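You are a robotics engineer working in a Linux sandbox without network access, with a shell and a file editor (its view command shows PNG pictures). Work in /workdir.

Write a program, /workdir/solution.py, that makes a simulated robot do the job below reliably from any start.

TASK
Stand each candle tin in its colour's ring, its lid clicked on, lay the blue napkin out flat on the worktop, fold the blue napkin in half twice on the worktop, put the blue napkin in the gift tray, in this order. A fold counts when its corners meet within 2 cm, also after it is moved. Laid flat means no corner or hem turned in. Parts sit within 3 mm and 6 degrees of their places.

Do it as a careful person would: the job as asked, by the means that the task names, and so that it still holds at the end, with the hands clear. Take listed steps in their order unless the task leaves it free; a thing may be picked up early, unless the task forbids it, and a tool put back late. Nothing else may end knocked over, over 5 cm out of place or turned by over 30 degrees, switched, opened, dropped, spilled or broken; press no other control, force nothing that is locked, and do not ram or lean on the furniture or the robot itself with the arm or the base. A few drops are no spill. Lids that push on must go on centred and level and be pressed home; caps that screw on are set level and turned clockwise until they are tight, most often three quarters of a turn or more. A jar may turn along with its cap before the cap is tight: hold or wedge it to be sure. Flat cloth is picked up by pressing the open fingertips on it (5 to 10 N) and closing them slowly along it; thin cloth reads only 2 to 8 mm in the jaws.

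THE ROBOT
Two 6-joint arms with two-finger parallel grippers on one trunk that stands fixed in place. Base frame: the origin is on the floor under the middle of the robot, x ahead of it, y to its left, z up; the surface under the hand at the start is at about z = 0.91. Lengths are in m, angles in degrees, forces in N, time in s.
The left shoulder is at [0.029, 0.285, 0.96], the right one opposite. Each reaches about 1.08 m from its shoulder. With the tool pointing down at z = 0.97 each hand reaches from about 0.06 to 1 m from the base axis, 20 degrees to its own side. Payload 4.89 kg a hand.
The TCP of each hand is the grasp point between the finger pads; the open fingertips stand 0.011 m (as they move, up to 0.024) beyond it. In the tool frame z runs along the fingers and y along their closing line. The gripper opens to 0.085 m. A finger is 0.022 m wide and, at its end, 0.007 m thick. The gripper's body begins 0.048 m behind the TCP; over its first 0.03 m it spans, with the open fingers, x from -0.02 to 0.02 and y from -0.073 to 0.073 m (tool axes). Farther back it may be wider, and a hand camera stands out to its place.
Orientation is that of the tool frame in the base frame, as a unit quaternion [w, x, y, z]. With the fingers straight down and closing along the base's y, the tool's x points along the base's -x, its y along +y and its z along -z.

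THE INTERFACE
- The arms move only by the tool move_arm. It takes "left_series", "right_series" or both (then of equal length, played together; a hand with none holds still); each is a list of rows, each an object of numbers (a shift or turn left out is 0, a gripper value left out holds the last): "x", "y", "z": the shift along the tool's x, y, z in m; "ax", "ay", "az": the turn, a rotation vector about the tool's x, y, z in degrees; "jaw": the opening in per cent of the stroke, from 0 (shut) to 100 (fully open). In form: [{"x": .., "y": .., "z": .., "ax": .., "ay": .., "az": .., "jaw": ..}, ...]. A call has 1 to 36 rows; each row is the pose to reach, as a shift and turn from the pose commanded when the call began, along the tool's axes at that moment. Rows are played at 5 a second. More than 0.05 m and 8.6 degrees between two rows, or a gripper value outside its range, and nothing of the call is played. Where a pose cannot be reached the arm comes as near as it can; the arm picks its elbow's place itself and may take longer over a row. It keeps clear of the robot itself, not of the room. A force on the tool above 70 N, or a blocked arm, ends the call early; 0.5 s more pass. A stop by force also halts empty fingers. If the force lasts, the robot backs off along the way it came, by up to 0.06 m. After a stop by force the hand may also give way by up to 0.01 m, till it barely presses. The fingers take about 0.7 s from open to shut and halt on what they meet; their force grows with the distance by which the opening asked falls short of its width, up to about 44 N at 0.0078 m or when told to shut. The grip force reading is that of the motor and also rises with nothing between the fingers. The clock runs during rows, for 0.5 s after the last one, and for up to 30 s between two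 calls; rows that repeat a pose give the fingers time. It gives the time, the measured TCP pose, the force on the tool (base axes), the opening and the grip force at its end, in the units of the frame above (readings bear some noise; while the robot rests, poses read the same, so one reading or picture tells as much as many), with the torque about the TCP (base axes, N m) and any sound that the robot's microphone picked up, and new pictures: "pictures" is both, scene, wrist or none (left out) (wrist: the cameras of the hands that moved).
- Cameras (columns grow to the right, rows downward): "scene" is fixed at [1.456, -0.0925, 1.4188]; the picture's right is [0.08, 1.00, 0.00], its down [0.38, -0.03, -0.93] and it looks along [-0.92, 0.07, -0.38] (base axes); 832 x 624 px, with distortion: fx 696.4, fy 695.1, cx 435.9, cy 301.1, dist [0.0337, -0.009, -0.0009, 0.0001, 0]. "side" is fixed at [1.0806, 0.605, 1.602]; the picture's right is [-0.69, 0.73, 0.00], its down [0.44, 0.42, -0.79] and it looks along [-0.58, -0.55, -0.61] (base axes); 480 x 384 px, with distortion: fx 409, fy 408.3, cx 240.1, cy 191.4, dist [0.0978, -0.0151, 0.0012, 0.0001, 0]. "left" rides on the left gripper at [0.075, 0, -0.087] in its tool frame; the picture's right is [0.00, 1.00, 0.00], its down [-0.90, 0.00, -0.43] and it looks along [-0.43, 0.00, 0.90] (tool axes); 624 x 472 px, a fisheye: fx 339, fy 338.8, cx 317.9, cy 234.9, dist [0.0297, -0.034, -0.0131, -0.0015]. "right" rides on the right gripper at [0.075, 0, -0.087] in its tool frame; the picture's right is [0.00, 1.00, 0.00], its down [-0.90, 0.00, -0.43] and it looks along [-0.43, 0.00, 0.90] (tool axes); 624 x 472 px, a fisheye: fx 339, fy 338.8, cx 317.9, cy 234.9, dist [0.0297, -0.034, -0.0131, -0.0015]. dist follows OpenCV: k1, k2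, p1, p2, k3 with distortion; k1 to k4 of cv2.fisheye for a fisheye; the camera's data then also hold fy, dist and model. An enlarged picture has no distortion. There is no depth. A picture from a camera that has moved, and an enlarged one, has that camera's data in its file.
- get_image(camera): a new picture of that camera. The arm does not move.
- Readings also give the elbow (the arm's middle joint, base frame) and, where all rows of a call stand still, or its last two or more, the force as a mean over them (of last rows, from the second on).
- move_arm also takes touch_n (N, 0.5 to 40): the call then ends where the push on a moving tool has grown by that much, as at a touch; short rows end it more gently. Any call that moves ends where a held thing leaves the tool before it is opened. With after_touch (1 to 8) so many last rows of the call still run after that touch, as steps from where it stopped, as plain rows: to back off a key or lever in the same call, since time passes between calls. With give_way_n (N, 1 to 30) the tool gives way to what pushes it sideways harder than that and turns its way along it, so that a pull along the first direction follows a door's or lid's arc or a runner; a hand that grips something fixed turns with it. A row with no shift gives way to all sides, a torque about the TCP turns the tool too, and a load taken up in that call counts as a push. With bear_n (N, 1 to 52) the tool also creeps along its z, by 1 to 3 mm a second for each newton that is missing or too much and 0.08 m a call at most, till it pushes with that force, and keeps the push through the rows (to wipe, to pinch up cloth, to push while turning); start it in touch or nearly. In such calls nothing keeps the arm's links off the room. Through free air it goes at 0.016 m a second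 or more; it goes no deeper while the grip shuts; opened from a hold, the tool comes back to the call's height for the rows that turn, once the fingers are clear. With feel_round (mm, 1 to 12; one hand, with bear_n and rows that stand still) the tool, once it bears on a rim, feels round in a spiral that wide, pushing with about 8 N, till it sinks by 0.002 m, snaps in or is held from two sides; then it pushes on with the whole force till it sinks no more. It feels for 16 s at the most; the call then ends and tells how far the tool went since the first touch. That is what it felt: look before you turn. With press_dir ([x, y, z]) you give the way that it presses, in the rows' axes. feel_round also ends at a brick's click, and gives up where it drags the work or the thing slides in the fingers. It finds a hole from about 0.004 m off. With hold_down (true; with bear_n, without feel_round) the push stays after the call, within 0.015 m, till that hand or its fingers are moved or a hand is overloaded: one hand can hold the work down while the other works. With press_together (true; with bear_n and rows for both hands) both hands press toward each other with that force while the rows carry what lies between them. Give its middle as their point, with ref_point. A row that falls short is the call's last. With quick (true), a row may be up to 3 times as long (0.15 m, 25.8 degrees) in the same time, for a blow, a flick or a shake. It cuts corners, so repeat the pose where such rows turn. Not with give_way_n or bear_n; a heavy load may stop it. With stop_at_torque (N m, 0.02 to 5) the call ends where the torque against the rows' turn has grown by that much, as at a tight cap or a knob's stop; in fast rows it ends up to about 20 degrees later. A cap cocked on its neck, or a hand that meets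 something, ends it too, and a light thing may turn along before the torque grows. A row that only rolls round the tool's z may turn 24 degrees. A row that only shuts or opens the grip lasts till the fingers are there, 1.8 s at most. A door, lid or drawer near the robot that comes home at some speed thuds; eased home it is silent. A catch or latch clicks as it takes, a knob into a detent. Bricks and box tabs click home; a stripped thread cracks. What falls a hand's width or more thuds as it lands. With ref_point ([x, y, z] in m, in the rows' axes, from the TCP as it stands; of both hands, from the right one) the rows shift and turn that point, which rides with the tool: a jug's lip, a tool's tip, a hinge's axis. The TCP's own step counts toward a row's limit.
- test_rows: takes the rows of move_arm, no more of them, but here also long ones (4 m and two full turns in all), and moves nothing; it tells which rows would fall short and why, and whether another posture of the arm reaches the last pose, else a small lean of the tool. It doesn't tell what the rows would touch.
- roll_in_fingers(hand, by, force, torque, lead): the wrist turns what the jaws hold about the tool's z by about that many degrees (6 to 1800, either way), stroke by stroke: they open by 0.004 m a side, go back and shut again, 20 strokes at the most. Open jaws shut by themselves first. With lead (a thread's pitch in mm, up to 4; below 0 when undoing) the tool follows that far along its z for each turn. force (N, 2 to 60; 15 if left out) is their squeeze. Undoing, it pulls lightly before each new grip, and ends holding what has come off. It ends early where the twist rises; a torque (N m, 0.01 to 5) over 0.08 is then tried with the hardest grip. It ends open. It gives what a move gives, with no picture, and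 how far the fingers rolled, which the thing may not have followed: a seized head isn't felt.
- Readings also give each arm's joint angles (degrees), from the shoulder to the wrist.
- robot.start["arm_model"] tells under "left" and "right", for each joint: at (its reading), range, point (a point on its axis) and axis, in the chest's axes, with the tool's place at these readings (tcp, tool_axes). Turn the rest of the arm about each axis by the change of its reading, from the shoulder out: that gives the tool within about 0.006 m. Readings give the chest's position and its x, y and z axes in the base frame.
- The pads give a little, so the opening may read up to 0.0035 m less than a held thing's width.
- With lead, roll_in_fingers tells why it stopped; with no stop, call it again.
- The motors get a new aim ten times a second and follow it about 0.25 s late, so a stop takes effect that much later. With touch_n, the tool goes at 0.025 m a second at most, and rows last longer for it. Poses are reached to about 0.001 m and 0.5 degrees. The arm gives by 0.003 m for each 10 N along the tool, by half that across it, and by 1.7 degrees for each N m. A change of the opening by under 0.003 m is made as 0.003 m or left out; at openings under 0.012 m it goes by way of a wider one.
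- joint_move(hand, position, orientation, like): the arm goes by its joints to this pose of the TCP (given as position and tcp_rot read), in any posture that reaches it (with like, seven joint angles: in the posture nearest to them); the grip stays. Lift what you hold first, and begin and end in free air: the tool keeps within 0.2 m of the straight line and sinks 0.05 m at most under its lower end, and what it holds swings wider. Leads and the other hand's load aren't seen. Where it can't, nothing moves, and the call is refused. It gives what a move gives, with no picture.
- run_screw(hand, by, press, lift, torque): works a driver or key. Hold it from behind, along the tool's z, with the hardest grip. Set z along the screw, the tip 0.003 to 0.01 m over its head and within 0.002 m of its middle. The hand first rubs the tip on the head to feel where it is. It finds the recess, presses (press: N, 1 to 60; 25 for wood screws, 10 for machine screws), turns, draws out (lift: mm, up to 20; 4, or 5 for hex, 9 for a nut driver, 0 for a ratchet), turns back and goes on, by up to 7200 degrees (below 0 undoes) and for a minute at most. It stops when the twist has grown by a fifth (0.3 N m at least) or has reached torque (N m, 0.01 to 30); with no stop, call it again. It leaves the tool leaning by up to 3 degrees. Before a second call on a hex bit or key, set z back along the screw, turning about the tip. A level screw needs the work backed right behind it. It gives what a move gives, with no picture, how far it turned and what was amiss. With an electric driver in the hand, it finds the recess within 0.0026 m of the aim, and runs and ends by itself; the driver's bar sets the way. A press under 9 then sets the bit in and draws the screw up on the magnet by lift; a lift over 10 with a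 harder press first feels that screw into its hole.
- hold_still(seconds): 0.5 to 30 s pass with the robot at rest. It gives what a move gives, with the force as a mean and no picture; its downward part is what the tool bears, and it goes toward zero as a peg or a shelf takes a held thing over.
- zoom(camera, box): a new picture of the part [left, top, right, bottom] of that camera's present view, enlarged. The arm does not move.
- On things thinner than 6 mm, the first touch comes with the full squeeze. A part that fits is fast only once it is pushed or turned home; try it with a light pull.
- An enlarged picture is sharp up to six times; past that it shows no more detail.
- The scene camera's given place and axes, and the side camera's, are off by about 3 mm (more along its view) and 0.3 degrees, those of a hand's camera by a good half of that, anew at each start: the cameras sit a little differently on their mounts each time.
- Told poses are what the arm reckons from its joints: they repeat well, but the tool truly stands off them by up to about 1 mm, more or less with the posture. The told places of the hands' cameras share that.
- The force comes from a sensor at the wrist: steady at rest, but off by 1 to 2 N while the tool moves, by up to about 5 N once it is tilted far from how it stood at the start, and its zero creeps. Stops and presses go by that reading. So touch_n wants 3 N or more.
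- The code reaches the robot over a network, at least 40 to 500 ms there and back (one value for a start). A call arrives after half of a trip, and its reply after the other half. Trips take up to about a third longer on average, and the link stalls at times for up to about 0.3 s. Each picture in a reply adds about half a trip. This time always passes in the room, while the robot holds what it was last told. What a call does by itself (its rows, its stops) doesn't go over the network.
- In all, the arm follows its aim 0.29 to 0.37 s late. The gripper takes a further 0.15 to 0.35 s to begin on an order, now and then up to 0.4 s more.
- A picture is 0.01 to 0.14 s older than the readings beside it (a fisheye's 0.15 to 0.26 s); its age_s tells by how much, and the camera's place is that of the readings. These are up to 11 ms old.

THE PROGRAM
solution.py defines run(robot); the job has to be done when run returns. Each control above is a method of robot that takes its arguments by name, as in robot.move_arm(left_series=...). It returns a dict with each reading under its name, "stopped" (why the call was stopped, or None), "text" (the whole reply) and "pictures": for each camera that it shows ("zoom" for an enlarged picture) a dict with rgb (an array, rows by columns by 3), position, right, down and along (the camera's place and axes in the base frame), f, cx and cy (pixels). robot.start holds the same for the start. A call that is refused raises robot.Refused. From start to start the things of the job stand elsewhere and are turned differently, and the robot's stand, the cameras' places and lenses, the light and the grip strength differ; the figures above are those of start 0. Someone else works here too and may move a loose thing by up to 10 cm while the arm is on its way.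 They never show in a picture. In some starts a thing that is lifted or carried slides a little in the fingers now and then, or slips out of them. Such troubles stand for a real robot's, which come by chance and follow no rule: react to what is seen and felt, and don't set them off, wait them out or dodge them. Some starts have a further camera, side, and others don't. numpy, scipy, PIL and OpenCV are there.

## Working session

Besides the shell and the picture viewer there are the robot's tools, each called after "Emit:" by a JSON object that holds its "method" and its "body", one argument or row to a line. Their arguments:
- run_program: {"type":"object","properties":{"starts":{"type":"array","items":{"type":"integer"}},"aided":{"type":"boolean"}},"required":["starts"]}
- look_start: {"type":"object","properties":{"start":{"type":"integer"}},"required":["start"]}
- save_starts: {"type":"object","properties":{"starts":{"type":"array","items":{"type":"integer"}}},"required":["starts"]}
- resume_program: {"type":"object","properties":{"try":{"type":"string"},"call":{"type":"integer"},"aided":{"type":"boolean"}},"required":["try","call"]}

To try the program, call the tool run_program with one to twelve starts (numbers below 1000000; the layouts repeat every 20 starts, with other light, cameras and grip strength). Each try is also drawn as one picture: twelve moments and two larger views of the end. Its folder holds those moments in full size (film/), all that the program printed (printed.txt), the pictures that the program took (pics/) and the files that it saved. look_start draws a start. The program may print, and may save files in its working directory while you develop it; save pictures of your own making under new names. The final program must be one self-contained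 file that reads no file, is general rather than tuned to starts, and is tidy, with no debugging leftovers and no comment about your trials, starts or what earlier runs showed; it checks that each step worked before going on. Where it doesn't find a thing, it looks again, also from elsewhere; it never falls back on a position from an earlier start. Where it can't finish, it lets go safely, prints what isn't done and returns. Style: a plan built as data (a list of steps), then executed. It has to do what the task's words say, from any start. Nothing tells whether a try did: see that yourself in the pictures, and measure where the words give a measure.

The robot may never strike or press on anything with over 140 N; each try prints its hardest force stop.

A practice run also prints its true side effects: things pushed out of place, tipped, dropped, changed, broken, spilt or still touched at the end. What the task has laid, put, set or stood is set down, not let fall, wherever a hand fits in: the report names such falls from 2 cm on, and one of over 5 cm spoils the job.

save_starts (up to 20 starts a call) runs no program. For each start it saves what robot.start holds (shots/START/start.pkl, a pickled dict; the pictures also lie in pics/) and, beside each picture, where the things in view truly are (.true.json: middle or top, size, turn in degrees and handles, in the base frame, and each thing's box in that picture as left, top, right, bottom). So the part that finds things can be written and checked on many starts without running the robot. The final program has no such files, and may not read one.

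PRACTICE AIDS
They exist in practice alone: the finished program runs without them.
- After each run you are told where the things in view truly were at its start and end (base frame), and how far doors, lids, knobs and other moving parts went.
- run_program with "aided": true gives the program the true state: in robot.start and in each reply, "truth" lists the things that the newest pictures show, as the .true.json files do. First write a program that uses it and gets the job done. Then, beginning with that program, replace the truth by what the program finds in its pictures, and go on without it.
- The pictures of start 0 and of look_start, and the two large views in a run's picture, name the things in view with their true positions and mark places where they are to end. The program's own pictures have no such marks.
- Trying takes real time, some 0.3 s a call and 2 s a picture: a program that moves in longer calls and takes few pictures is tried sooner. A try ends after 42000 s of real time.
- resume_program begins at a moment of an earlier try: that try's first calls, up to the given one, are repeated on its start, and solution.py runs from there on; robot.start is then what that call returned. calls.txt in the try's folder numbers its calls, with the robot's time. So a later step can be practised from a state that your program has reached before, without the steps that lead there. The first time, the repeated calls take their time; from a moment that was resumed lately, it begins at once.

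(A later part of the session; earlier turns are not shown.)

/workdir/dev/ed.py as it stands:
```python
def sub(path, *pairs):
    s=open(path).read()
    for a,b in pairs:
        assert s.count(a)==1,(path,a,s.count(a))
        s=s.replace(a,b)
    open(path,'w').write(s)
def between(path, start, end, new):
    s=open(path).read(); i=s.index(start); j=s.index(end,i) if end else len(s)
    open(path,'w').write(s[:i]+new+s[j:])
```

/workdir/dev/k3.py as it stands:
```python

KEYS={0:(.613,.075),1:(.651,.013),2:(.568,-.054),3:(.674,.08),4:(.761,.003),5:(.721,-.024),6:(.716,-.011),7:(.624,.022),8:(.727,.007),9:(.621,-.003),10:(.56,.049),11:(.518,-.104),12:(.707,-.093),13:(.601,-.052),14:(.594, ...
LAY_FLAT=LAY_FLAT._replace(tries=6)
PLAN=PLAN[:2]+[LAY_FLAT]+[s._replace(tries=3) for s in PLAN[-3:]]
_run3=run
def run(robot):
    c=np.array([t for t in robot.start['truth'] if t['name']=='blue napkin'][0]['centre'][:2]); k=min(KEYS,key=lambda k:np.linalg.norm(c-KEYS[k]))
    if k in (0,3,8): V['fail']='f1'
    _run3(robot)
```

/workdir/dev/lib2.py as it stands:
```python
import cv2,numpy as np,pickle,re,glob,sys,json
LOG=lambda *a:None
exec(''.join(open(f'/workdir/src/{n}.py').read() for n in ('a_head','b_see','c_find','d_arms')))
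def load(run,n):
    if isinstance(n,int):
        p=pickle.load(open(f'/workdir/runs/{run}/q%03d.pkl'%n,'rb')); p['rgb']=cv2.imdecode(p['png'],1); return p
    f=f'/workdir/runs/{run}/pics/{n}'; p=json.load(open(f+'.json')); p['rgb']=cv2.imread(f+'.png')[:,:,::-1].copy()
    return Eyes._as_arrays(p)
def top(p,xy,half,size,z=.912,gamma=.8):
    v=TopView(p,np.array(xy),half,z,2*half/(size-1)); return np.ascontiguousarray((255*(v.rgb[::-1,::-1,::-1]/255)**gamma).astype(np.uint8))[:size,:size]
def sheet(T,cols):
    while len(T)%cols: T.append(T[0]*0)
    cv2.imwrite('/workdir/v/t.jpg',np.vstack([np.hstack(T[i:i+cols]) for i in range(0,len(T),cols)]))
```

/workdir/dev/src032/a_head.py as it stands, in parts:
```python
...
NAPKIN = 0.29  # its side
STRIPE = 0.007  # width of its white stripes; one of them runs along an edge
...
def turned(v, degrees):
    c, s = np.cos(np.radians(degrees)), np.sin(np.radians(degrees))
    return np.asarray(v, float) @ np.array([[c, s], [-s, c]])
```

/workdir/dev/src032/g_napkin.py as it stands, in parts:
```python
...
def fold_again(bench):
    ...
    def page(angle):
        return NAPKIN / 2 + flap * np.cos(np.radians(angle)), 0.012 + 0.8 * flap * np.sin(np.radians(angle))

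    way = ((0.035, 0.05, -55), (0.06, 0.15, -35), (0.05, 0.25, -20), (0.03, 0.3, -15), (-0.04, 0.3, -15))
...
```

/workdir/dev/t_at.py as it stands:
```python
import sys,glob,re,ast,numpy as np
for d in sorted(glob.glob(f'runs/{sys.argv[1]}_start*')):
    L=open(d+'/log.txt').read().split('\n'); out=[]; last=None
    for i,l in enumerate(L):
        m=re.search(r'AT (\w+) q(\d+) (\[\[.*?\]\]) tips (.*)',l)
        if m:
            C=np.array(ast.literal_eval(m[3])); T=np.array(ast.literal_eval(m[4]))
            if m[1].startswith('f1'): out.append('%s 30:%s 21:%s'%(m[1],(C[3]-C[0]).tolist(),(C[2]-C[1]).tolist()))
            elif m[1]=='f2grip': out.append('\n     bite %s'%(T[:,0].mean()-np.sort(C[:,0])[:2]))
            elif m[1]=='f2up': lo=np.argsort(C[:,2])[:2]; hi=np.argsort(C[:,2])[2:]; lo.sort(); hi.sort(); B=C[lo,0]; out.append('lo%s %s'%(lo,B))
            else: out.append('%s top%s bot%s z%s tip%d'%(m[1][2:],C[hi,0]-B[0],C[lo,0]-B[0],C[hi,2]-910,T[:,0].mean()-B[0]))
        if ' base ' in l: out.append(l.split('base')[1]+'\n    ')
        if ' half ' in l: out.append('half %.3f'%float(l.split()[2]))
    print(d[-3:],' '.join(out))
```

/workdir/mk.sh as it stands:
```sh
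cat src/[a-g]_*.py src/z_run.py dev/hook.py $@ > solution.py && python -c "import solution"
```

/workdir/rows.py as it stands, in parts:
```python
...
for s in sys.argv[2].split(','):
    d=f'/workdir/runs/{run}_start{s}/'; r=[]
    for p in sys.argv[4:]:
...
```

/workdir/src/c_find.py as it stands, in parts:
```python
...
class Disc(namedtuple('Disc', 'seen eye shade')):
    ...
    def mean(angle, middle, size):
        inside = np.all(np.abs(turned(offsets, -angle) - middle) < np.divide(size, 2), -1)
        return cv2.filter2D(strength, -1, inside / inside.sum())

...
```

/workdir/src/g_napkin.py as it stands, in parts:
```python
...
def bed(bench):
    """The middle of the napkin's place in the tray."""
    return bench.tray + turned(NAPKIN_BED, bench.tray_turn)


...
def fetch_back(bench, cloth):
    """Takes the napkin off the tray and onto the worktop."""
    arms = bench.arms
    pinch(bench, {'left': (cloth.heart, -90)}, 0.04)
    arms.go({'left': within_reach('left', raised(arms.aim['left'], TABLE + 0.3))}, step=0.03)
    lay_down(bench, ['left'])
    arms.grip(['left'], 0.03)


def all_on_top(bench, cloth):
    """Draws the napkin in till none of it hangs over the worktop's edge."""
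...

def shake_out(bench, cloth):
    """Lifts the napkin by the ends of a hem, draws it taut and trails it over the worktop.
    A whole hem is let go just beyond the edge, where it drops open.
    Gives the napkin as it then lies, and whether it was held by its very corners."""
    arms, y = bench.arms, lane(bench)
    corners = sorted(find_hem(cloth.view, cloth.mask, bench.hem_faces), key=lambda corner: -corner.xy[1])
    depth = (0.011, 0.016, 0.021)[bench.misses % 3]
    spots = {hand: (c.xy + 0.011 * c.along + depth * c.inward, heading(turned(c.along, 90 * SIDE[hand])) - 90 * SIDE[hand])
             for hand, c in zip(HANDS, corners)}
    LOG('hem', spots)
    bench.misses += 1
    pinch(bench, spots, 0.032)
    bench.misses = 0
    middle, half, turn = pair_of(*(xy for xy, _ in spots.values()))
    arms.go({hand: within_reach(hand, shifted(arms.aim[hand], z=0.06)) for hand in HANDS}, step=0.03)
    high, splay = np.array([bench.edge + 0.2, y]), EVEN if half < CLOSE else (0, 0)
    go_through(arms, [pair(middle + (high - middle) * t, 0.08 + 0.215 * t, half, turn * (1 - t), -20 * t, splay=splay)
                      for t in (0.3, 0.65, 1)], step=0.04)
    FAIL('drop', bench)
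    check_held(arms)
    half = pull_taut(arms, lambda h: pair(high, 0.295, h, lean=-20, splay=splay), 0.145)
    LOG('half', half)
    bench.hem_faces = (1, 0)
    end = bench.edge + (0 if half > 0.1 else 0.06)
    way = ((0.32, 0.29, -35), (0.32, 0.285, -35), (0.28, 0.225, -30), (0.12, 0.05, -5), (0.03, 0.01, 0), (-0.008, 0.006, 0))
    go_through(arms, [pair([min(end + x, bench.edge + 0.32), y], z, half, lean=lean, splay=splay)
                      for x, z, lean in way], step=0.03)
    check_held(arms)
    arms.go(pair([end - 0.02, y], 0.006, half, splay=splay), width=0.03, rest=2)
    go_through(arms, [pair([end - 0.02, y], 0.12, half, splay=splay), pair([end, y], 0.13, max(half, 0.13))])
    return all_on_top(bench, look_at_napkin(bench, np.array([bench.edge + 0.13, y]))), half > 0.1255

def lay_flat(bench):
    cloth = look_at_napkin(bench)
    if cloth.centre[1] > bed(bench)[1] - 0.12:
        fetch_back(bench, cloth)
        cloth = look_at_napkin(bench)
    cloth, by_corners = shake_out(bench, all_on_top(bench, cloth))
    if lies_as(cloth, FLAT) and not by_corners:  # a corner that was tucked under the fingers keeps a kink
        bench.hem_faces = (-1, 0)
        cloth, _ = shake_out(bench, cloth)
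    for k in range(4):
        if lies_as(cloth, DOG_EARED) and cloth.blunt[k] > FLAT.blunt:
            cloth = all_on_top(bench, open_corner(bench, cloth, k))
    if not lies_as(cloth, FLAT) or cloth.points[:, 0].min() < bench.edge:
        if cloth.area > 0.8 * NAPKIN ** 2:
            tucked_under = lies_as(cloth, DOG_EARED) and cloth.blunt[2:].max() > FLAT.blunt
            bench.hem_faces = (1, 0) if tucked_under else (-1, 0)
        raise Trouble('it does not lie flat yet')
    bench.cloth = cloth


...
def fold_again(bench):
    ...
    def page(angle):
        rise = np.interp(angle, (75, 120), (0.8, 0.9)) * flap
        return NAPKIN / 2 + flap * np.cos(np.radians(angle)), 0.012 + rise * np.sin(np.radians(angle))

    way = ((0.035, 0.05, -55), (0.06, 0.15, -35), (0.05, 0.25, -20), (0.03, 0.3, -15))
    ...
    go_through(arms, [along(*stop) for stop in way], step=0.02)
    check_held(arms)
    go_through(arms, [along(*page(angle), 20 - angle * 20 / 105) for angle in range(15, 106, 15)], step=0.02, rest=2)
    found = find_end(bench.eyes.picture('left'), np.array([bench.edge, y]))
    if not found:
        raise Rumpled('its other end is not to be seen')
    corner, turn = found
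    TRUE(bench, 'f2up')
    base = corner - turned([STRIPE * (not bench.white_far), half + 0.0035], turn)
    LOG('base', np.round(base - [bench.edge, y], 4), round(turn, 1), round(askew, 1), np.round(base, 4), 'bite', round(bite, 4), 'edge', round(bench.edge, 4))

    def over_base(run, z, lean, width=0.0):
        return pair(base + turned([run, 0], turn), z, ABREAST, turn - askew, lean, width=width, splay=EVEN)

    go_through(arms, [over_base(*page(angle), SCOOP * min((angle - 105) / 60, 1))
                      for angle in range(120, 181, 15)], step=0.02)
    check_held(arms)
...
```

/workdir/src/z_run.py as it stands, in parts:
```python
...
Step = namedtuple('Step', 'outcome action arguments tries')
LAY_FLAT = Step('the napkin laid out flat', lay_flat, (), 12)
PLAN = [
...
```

View /workdir/v/t.jpg

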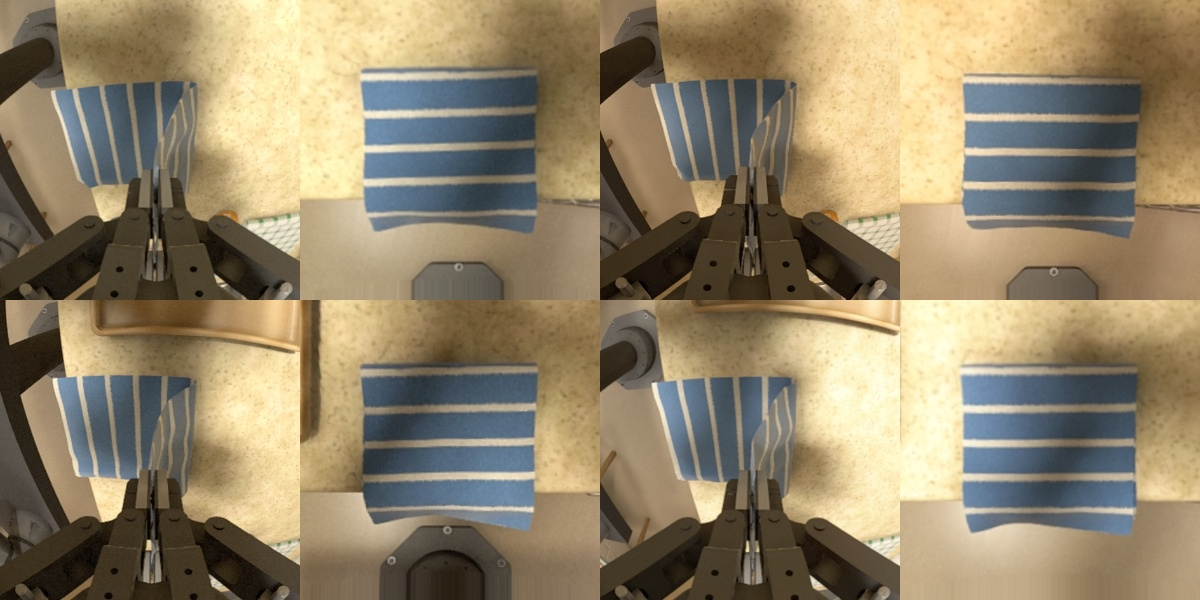

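```bash
cd /workdir && python dev/t_at.py 039 2>&1 | grep -o "^[0-9][0-9][0-9] \(half [0-9.]* \)*\|f1held.*\| held top.*" | cut -c1-140 | tr '\n' ' ' | sed 's/ \(4[0-9][0-9] half\)/\n\1/g' | cut -c1-250; for s in 431 425 427; do grep -A2 "CLOTH.*fold_again\|CLOTH.*put_in" runs/039_start$s/log.txt | cut -c1-170 | head -7; grep -A1 "near end" runs/039_start$s/log.txt | grep held | cut -c1-120; done
```

```text
420 half 0.131 half 0.135  f1held 30:[-1, 1, -1] 21:[-6, 3, -9] half 0.135 half 0.134 half 0.133 half 0.133 half 0.135 f1hang 30:[8, -1, 3] 21:[10, -13, -2] f1held 30:  held top[-2  1] bot[ -1 -11] z[18 17] tip11 open top[-6 -1] bot[ -3 -11] z[19 16]
423 half 0.128 half 0.135  f1held 30:[0, 3, -2] 21:[-4, 2, -5] half 0.130 half 0.131 half 0.131 half 0.134 half 0.132
425 half 0.124 half 0.131 half 0.136  f1held 30:[-3, 3, -1] 21:[-6, 6, -3]   held top[7 4] bot[-4  2] z[19 20] tip20 open top[4 1] bot[-4  2] z[27 27] tip21 out top[-17 -19] bot[-3  2] z[-10 -21] tip-22
427 half 0.119 half 0.133 half 0.135  f1held 30:[-9, 8, -4] 21:[-5, 5, -5]   held top[6 4] bot[-9 -5] z[18 19] tip14 open top[ 0 -1] bot[-8 -3] z[27 27] tip14 out top[-19 -21] bot[-5 -2] z[-13 -22] tip-27 half 0.144 
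428 half 0.129 half 0.135  f1held 30:[-3, 4, -2] 21:[-7, 6, -6] half 0.139 half 0.135 half 0.143 half 0.127
431 half 0.128 half 0.135  f1held 30:[-1, 2, 0] 21:[-6, 5, -1]   held top[6 3] bot[-5 -2] z[19 20] tip20 open top[7 1] bot[-5 -2] z[23 23] tip19 out top[-18 -15] bot[-2  0] z[-14 -27] tip-22
435 half 0.115 half 0.129 half 0.136  f1held 30:[-2, 1, -6] 21:[5, 4, -7]   held top[ 7 10] bot[4 9] z[21 18] tip21 open top[6 8] bot[4 8] z[27 19] tip21 out top[-1  1] bot[4 8] z[11  3] tip-24
438 half 0.129 half 0.135  f1held 30:[1, 4, -2] 21:[-1, 3, -5]   held top[7 6] bot[-6 -4] z[20 20] tip19 open top[-3 -3] bot[-7 -5] z[27 25] tip20 out top[-16 -17] bot[-3 -2] z[-20 -26] tip-23 half 0.055   held top[15  7] bot[2 7] z[13 18] tip22 open
447 half 0.118 half 0.131 half 0.134  f1held 30:[-1, 4, -2] 21:[-4, 7, -4]   held top[10  7] bot[-8 -5] z[17 18] tip20 open top[11  5] bot[-7 -4] z[22 22] tip19 out top[-15  -9] bot[-1 -1] z[-17 -27] tip-23 half 0.05
451 half 0.122 half 0.129 half 0.135  f1held 30:[-4, 4, -1] 21:[-6, 6, -16]   held top[11  9] bot[0 9] z[21 21] tip17 open top[8 7] bot[0 9] z[29 27] tip18 out top[-2 -8] bot[0 9] z[ 3 -6] tip-24
467 half 0.117 half 0.131 half 0.134  f1held 30:[-6, -1, -12] 21:[-2, 4, -2]   held top[1 0] bot[-5 -2] z[17 17] tip21 open top[ 0 -4] bot[-4 -3] z[20 11] tip20 out top[-15 -11] bot[2 3] z[-20 -30] tip-19 half 0.059 ha  held top[3 3] bot[ 0 -1] z[18 
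487 half 0.124 half 0.129 half 0.135  f1held 30:[-2, 3, -3] 21:[-6, 4, -7]   held top[6 3] bot[-7 -4] z[18 19] tip20 open top[6 2] bot[-6 -3] z[23 24] tip20 out top[-19 -16] bot[-4 -2] z[ -9 -24] tip-21 
201 CLOTH q22 ['fold_again'] sides [149 147 143 110] bulge 18 area 0.202 turn 0 blunt 13 [[349, 67], [317, -79], [463, -77], [458, 66]]
201   TRUE [[341, -77, 899], [325, -78, 896], [328, -75, 883], [343, -77, 903]] open 0.26 top 0.924 d [ 4 14 16 19 21 25]
201 near end [0.0115 0.0435] False
216 CLOTH q23 ['fold_again'] sides [145 142 140 127] bulge 6 area 0.225 turn 11 blunt 5 [[329, 48], [350, -95], [490, -66], [454, 70]]
216   TRUE [[373, -91, 911], [356, -97, 916], [349, -95, 908], [375, -91, 912]] open 0.26 top 0.924 d [ 2 11 19 20 25 27]
216 near end [0.031  0.0095] False
230 CLOTH q24 ['fold_again'] sides [145 139 138 133] bulge 5 area 0.229 turn 4 blunt 2 [[338, 62], [345, -82], [484, -69], [471, 68]]
173 held [(0.0019, 35.9, [-0.2, -2.7, 2.2]), (0.0019, 36.3, [0.0, 4.5, 3.5])]
252 held [(0.0032, 17.0, [0.3, -2.3, 2.6]), (0.0019, 36.0, [-2.1, 4.0, 4.1])]
285 CLOTH q24 ['fold_again'] sides [152 141 143 114] bulge 18 area 0.223 turn -0 blunt 8 [[555, 100], [527, -49], [668, -45], [669, 98]]
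285   TRUE [[544, -48, 905], [530, -46, 900], [528, -42, 889], [549, -49, 909]] open 0.26 top 0.924 d [ 6 12 15 21 23 30]
285 near end [0.0061 0.0339] False
301 CLOTH q25 ['fold_again'] sides [144 140 139 130] bulge 6 area 0.230 turn 8 blunt 4 [[533, 83], [549, -61], [687, -39], [663, 98]]
301   TRUE [[568, -62, 911], [551, -63, 909], [544, -60, 903], [573, -61, 911]] open 0.26 top 0.924 d [ 5 10 17 22 25 30]
301 near end [0.0277 0.0122] False
318 CLOTH q26 ['fold_again'] sides [147 140 141 136] bulge 5 area 0.237 turn 3 blunt 5 [[540, 93], [543, -54], [683, -43], [676, 98]]
251 held [(0.0024, 13.7, [1.2, -0.1, -1.0]), (0.0021, 41.2, [0.0, 1.3, 2.8])]
343 held [(0.0033, 10.0, [2.0, 0.2, -0.3]), (0.0039, 11.8, [-8.7, 0.4, 0.2])]
226 CLOTH q23 ['fold_again'] sides [149 129 140 114] bulge 14 area 0.205 turn 1 blunt 4 [[449, 86], [436, -63], [565, -56], [563, 84]]
226   TRUE [[443, -59, 898], [429, -62, 897], [427, -58, 888], [446, -60, 903]] open 0.25 top 0.926 d [ 6 10 14 18 19 24]
226 near end [0.0133 0.026 ] False
240 CLOTH q24 ['fold_again'] sides [149 143 141 126] bulge 5 area 0.226 turn 4 blunt 7 [[434, 77], [437, -73], [579, -55], [561, 84]]
240   TRUE [[454, -68, 909], [441, -71, 910], [436, -68, 903], [459, -68, 911]] open 0.26 top 0.924 d [ 5  9 13 18 19 24]
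240 near end [0.0276 0.0248] False
254 CLOTH q25 ['fold_again'] sides [149 141 140 136] bulge 5 area 0.234 turn 5 blunt 5 [[435, 77], [446, -72], [586, -57], [570, 82]]
198 held [(0.0024, 5.1, [-2.7, -1.1, 0.6]), (0.002, 38.1, [-1.1, 1.7, 5.3])]
```

```bash
cd /workdir && python - <<'E'
import sys; sys.path.insert(0,'dev')
from ed import *
sub('src/g_napkin.py',
("""        rise = np.interp(angle, (75, 120), (0.8, 0.9)) * flap
        return NAPKIN / 2 + flap * np.cos(np.radians(angle)), 0.012 + rise * np.sin(np.radians(angle))
""","""        return NAPKIN / 2 + flap * np.cos(np.radians(angle)), 0.012 + 0.8 * flap * np.sin(np.radians(angle))
"""),
("turned([STRIPE * (not bench.white_far), half + 0.0035], turn)","turned([STRIPE * (not bench.white_far) - 0.002, half + 0.0035], turn)"))
E
echo 487; sed -n '/^271 trouble/,$p' runs/039_start487/log.txt | grep -v "held\|TRUE" | cut -c1-200 | head -12; echo 427;  sed -n '/^312 trouble/,$p' runs/039_start427/log.txt | grep -v "held\|TRUE" | cut -c1-170 | head -12; for s in 423 420; do echo $s; sed -n '/forced/,$p' runs/039_start$s/log.txt | grep -B2 "flat yet\|done: the napkin laid" | grep CLOTH | cut -c1-100; done
```

```text
487
271 trouble with "the napkin put in the tray": it does not lie folded in its place
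278 CLOTH q27 ['lay_flat'] sides [ 42 189  45 195] bulge 42 area 0.124 turn 0 blunt 27 [[512, 354], [524, 314], [712, 309], [707, 354]]
280 CLOTH q28 ['lay_flat'] sides [120 166 154 121] bulge 59 area 0.287 turn 8 blunt 2 [[534, 434], [532, 314], [696, 291], [654, 439]]
308 CLOTH q29 ['lay_flat'] sides [103 184 167 212] bulge 23 area 0.305 turn 3 blunt 12 [[542, 103], [529, 0], [712, 9], [742, 174]]
308 hem {'left': (array([0.70412871, 0.02167146]), -191.7020128211018), 'right': (array([0.55012235, 0.0133944 ]), 12.031157671275736)}
314   SHORT left [ 7.04000e-01  2.20000e-02  9.98000e-01 -1.91702e+02  0.00000e+00
  0.00000e+00] [0.001 0.    0.062 0.338 0.251 0.205] [-1.2 -0.4  0.1]
314   SHORT right [ 0.55   0.013  0.998 12.031  0.     0.   ] [-0.002 -0.016  0.068 -0.553 -0.114 -0.011] [-0.2 -1.2  0.3]
314 trouble with "the napkin laid out flat": the arm did not get there
324 CLOTH q30 ['lay_flat'] sides [ 98 180 167 219] bulge 23 area 0.306 turn 2 blunt 9 [[538, 99], [533, 0], [712, 10], [743, 174]]
324 hem {'left': (array([0.70551289, 0.02553918]), -193.80845628636217), 'right': (array([0.54908014, 0.01828458]), 12.031157671275736)}
331   SHORT left [ 7.06000e-01  2.60000e-02  9.98000e-01 -1.93808e+02  0.00000e+00
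427
312 trouble with "the napkin put in the tray": it does not lie folded in its place
319 CLOTH q29 ['lay_flat'] sides [ 31 185  38 199] bulge 80 area 0.153 turn 0 blunt 25 [[508, 354], [520, 325], [704, 316], [707, 354]]
322 CLOTH q30 ['lay_flat'] sides [119 185 159 124] bulge 67 area 0.304 turn -2 blunt 8 [[538, 437], [530, 318], [711, 280], [662, 431]]
350 CLOTH q31 ['lay_flat'] sides [109 260  40 254] bulge 74 area 0.297 turn 3 blunt 11 [[558, 100], [532, -5], [791, 14], [807, 50]]
350 hem {'left': (array([0.77762237, 0.02292181]), -194.49794706675215), 'right': (array([0.53870386, 0.01136236]), -16.753221110277224)}
377 half 0.14395333824639103
388 CLOTH q32 ['lay_flat'] sides [322   2 282 249] bulge 31 area 0.491 turn -38 blunt 2 [[432, 192], [454, -130], [455, -131], [650, 72]]
390 CLOTH q33 ['lay_flat'] sides [323  12 284 252] bulge 31 area 0.485 turn -38 blunt 6 [[430, 195], [466, -126], [455, -131], [651, 74]]
404 CLOTH q34 ['lay_flat'] sides [327  33 287 257] bulge 44 area 0.480 turn -37 blunt 12 [[498, 201], [523, -126], [497, -105], [721, 74]]
404 trouble with "the napkin laid out flat": it does not lie flat yet
408 CLOTH q35 ['lay_flat'] sides [324   4 286 258] bulge 27 area 0.487 turn -38 blunt 9 [[495, 196], [521, -127], [518, -129], [721, 73]]
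410 CLOTH q36 ['lay_flat'] sides [324   7 288 254] bulge 24 area 0.478 turn -38 blunt 11 [[499, 198], [523, -125], [517, -129], [721, 74]]
423
236 CLOTH q19 ['lay_flat'] sides [276 137 278 134] bulge 9 area 0.458 turn -1 blunt 10 [[550, 245], 
303 CLOTH q23 ['lay_flat'] sides [280 136 281 170] bulge 14 area 0.525 turn 0 blunt 2 [[522, 248], [
365 CLOTH q27 ['lay_flat'] sides [288 265 285 270] bulge 10 area 0.906 turn 1 blunt 5 [[556, 248], [
432 CLOTH q30 ['lay_flat'] sides [283 265 285 274] bulge 7 area 0.898 turn 2 blunt 7 [[549, 232], [5
493 CLOTH q33 ['lay_flat'] sides [282 265 286 278] bulge 10 area 0.907 turn 0 blunt 6 [[548, 240], [
420
197 CLOTH q19 ['lay_flat'] sides [300 138 272 140] bulge 11 area 0.481 turn -1 blunt 15 [[504, 221],
252 CLOTH q23 ['lay_flat'] sides [285 170 267 135] bulge 39 area 0.539 turn 2 blunt 3 [[502, 204], [
318 CLOTH q27 ['lay_flat'] sides [286 285 282 285] bulge 6 area 0.971 turn -1 blunt 10 [[490, 203], 
371 CLOTH q30 ['lay_flat'] sides [279 284 287 289] bulge 7 area 0.959 turn 0 blunt 6 [[492, 232], [4
```

```bash
cd /workdir && cat > dev/t_seq.py <<'E'
import sys; sys.path.insert(0,'dev')
from lib2 import *
run,size,n=sys.argv[1],int(sys.argv[2]),int(sys.argv[3]); T=[]
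for s in sys.argv[4:]:
    s,_,t0=s.partition('@'); R=f'{run}_start{s}'; row=[]
    for m in re.finditer(r"(\d+) CLOTH q(\d+) .*?(\[\[.*\]\])",open(f'runs/{R}/log.txt').read()):
        if int(m[1])>=int(t0 or 0):
            im=top(load(R,int(m[2])),np.mean(eval(m[3]),0)/1000,.2,size); cv2.putText(im,s+' '+m[1],(2,12),0,.4,(0,0,255)); row.append(im)
    T+=(row+[row[0]*0]*n)[:n]
sheet(T,n)
E
python dev/t_seq.py 039 170 9 427@312 423@145 428@133 447@247 420@123
```

```text
(no output)
```

View /workdir/v/t.jpg

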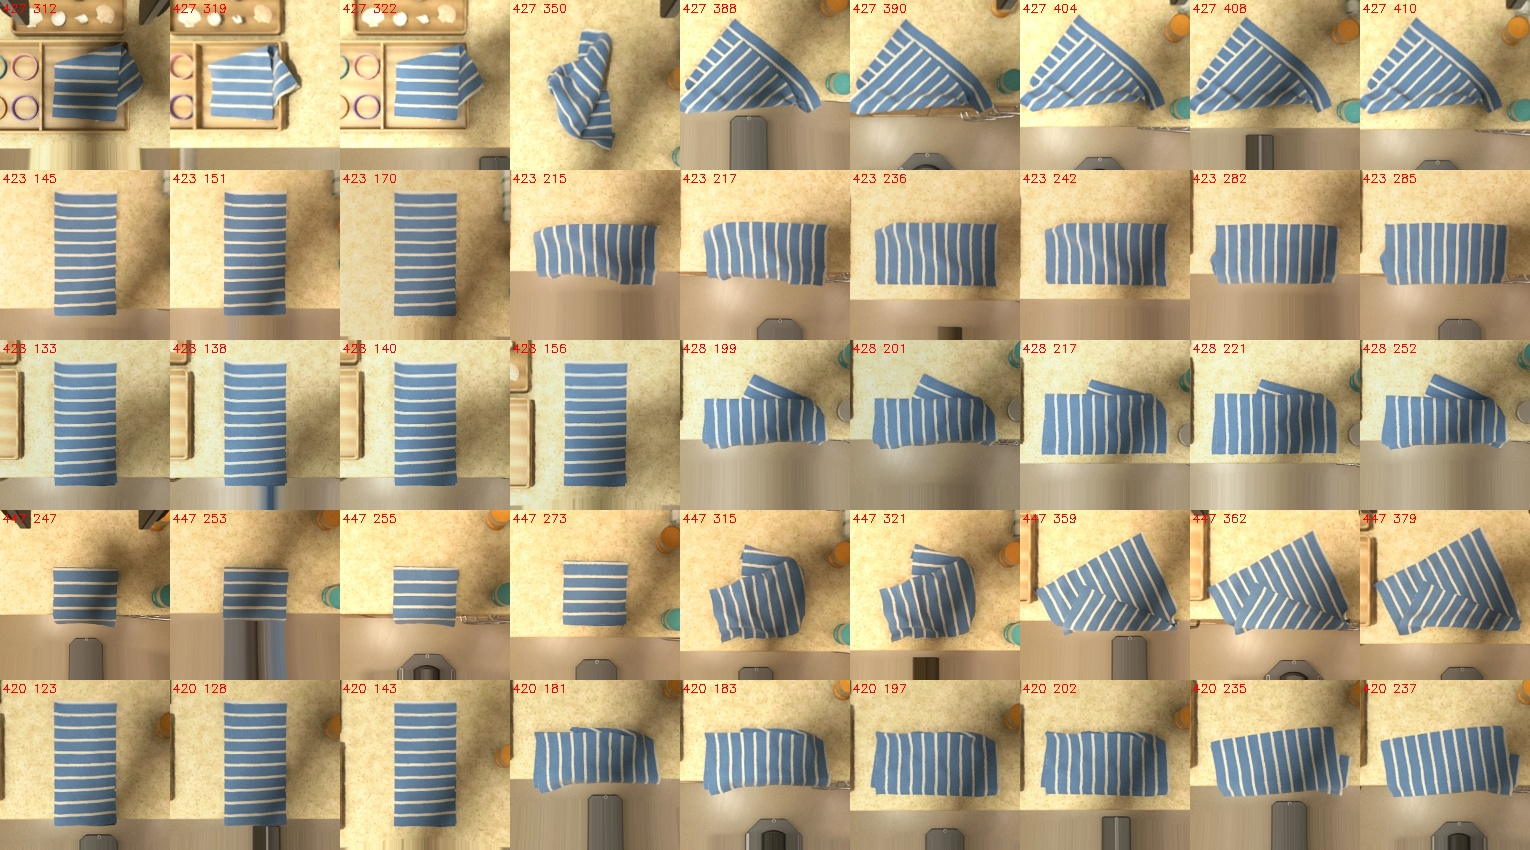

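```bash
cd /workdir && sed -n '/^410 CLOTH/,/^450/p' runs/039_start427/log.txt | cut -c1-170; python - <<'E'
import sys; sys.path.insert(0,'dev')
from ed import *
sub('src/g_napkin.py',
('''    """Takes the napkin off the tray and onto the worktop."""
    arms = bench.arms
''','''    """Picks the napkin up by its middle and lays it down anew on the free part of the worktop."""
    arms, bench.misses = bench.arms, 0
'''),
("def shake_out(bench, cloth):","def shake_out(bench, cloth, upper_layer=False):"),
("    depth = (0.011, 0.016, 0.021)[bench.misses % 3]\n","    depth = 0.041 if upper_layer else (0.011, 0.016, 0.021)[bench.misses % 3]\n"),
("(0 if half > 0.1 else 0.06)","(0 if 0.1 < half < 0.139 and not upper_layer else 0.06)"),
("""    if cloth.centre[1] > bed(bench)[1] - 0.12:
""","""    if cloth.centre[1] > bed(bench)[1] - 0.12 or bench.misses > 3:
"""),
("""    cloth, by_corners = shake_out(bench, all_on_top(bench, cloth))
""","""    cloth = all_on_top(bench, cloth)
    if 0.42 < cloth.area / NAPKIN ** 2 < 0.6 and not bench.misses:  # it lies in two layers
        cloth, _ = shake_out(bench, cloth, upper_layer=True)
    cloth, by_corners = shake_out(bench, cloth)
"""))
sub('src/z_run.py',("lay_flat, (), 12)","lay_flat, (), 15)"))
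E
sed -i 's/k in (0,3,8)/k in (0,3,8,9)/' dev/k3.py; ./mk.sh dev/k3.py
```

```text
410 CLOTH q36 ['lay_flat'] sides [324   7 288 254] bulge 24 area 0.478 turn -38 blunt 11 [[499, 198], [523, -125], [517, -129], [721, 74]]
410   TRUE [[677, 55, 914], [515, -131, 911], [723, 72, 918], [538, 189, 911]] open 0.51 top 0.942 d [ 49 193 219 247 291 321]
410 hem {'left': (array([0.51407661, 0.1796748 ]), 33.74882078650721), 'right': (array([0.70558029, 0.06883005]), 146.59393168406194)}
424 held [(0.002, 37.6, [0.8, -0.4, 0.7]), (0.002, 37.7, [0.1, -0.3, 0.2])]
430 held [(0.002, 37.5, [0.6, -1.3, -0.4]), (0.002, 38.1, [1.1, 1.8, -0.1])]
431 held [(0.002, 37.7, [0.4, -2.4, 0.4]), (0.002, 37.5, [0.2, 2.5, 0.7])]
431 half 0.11339821435027146
436 held [(0.002, 38.4, [1.1, -1.5, -0.1]), (0.0015, 37.8, [1.3, 0.9, -0.1])]
450 trouble with "the napkin laid out flat": the napkin is not to be seen
```

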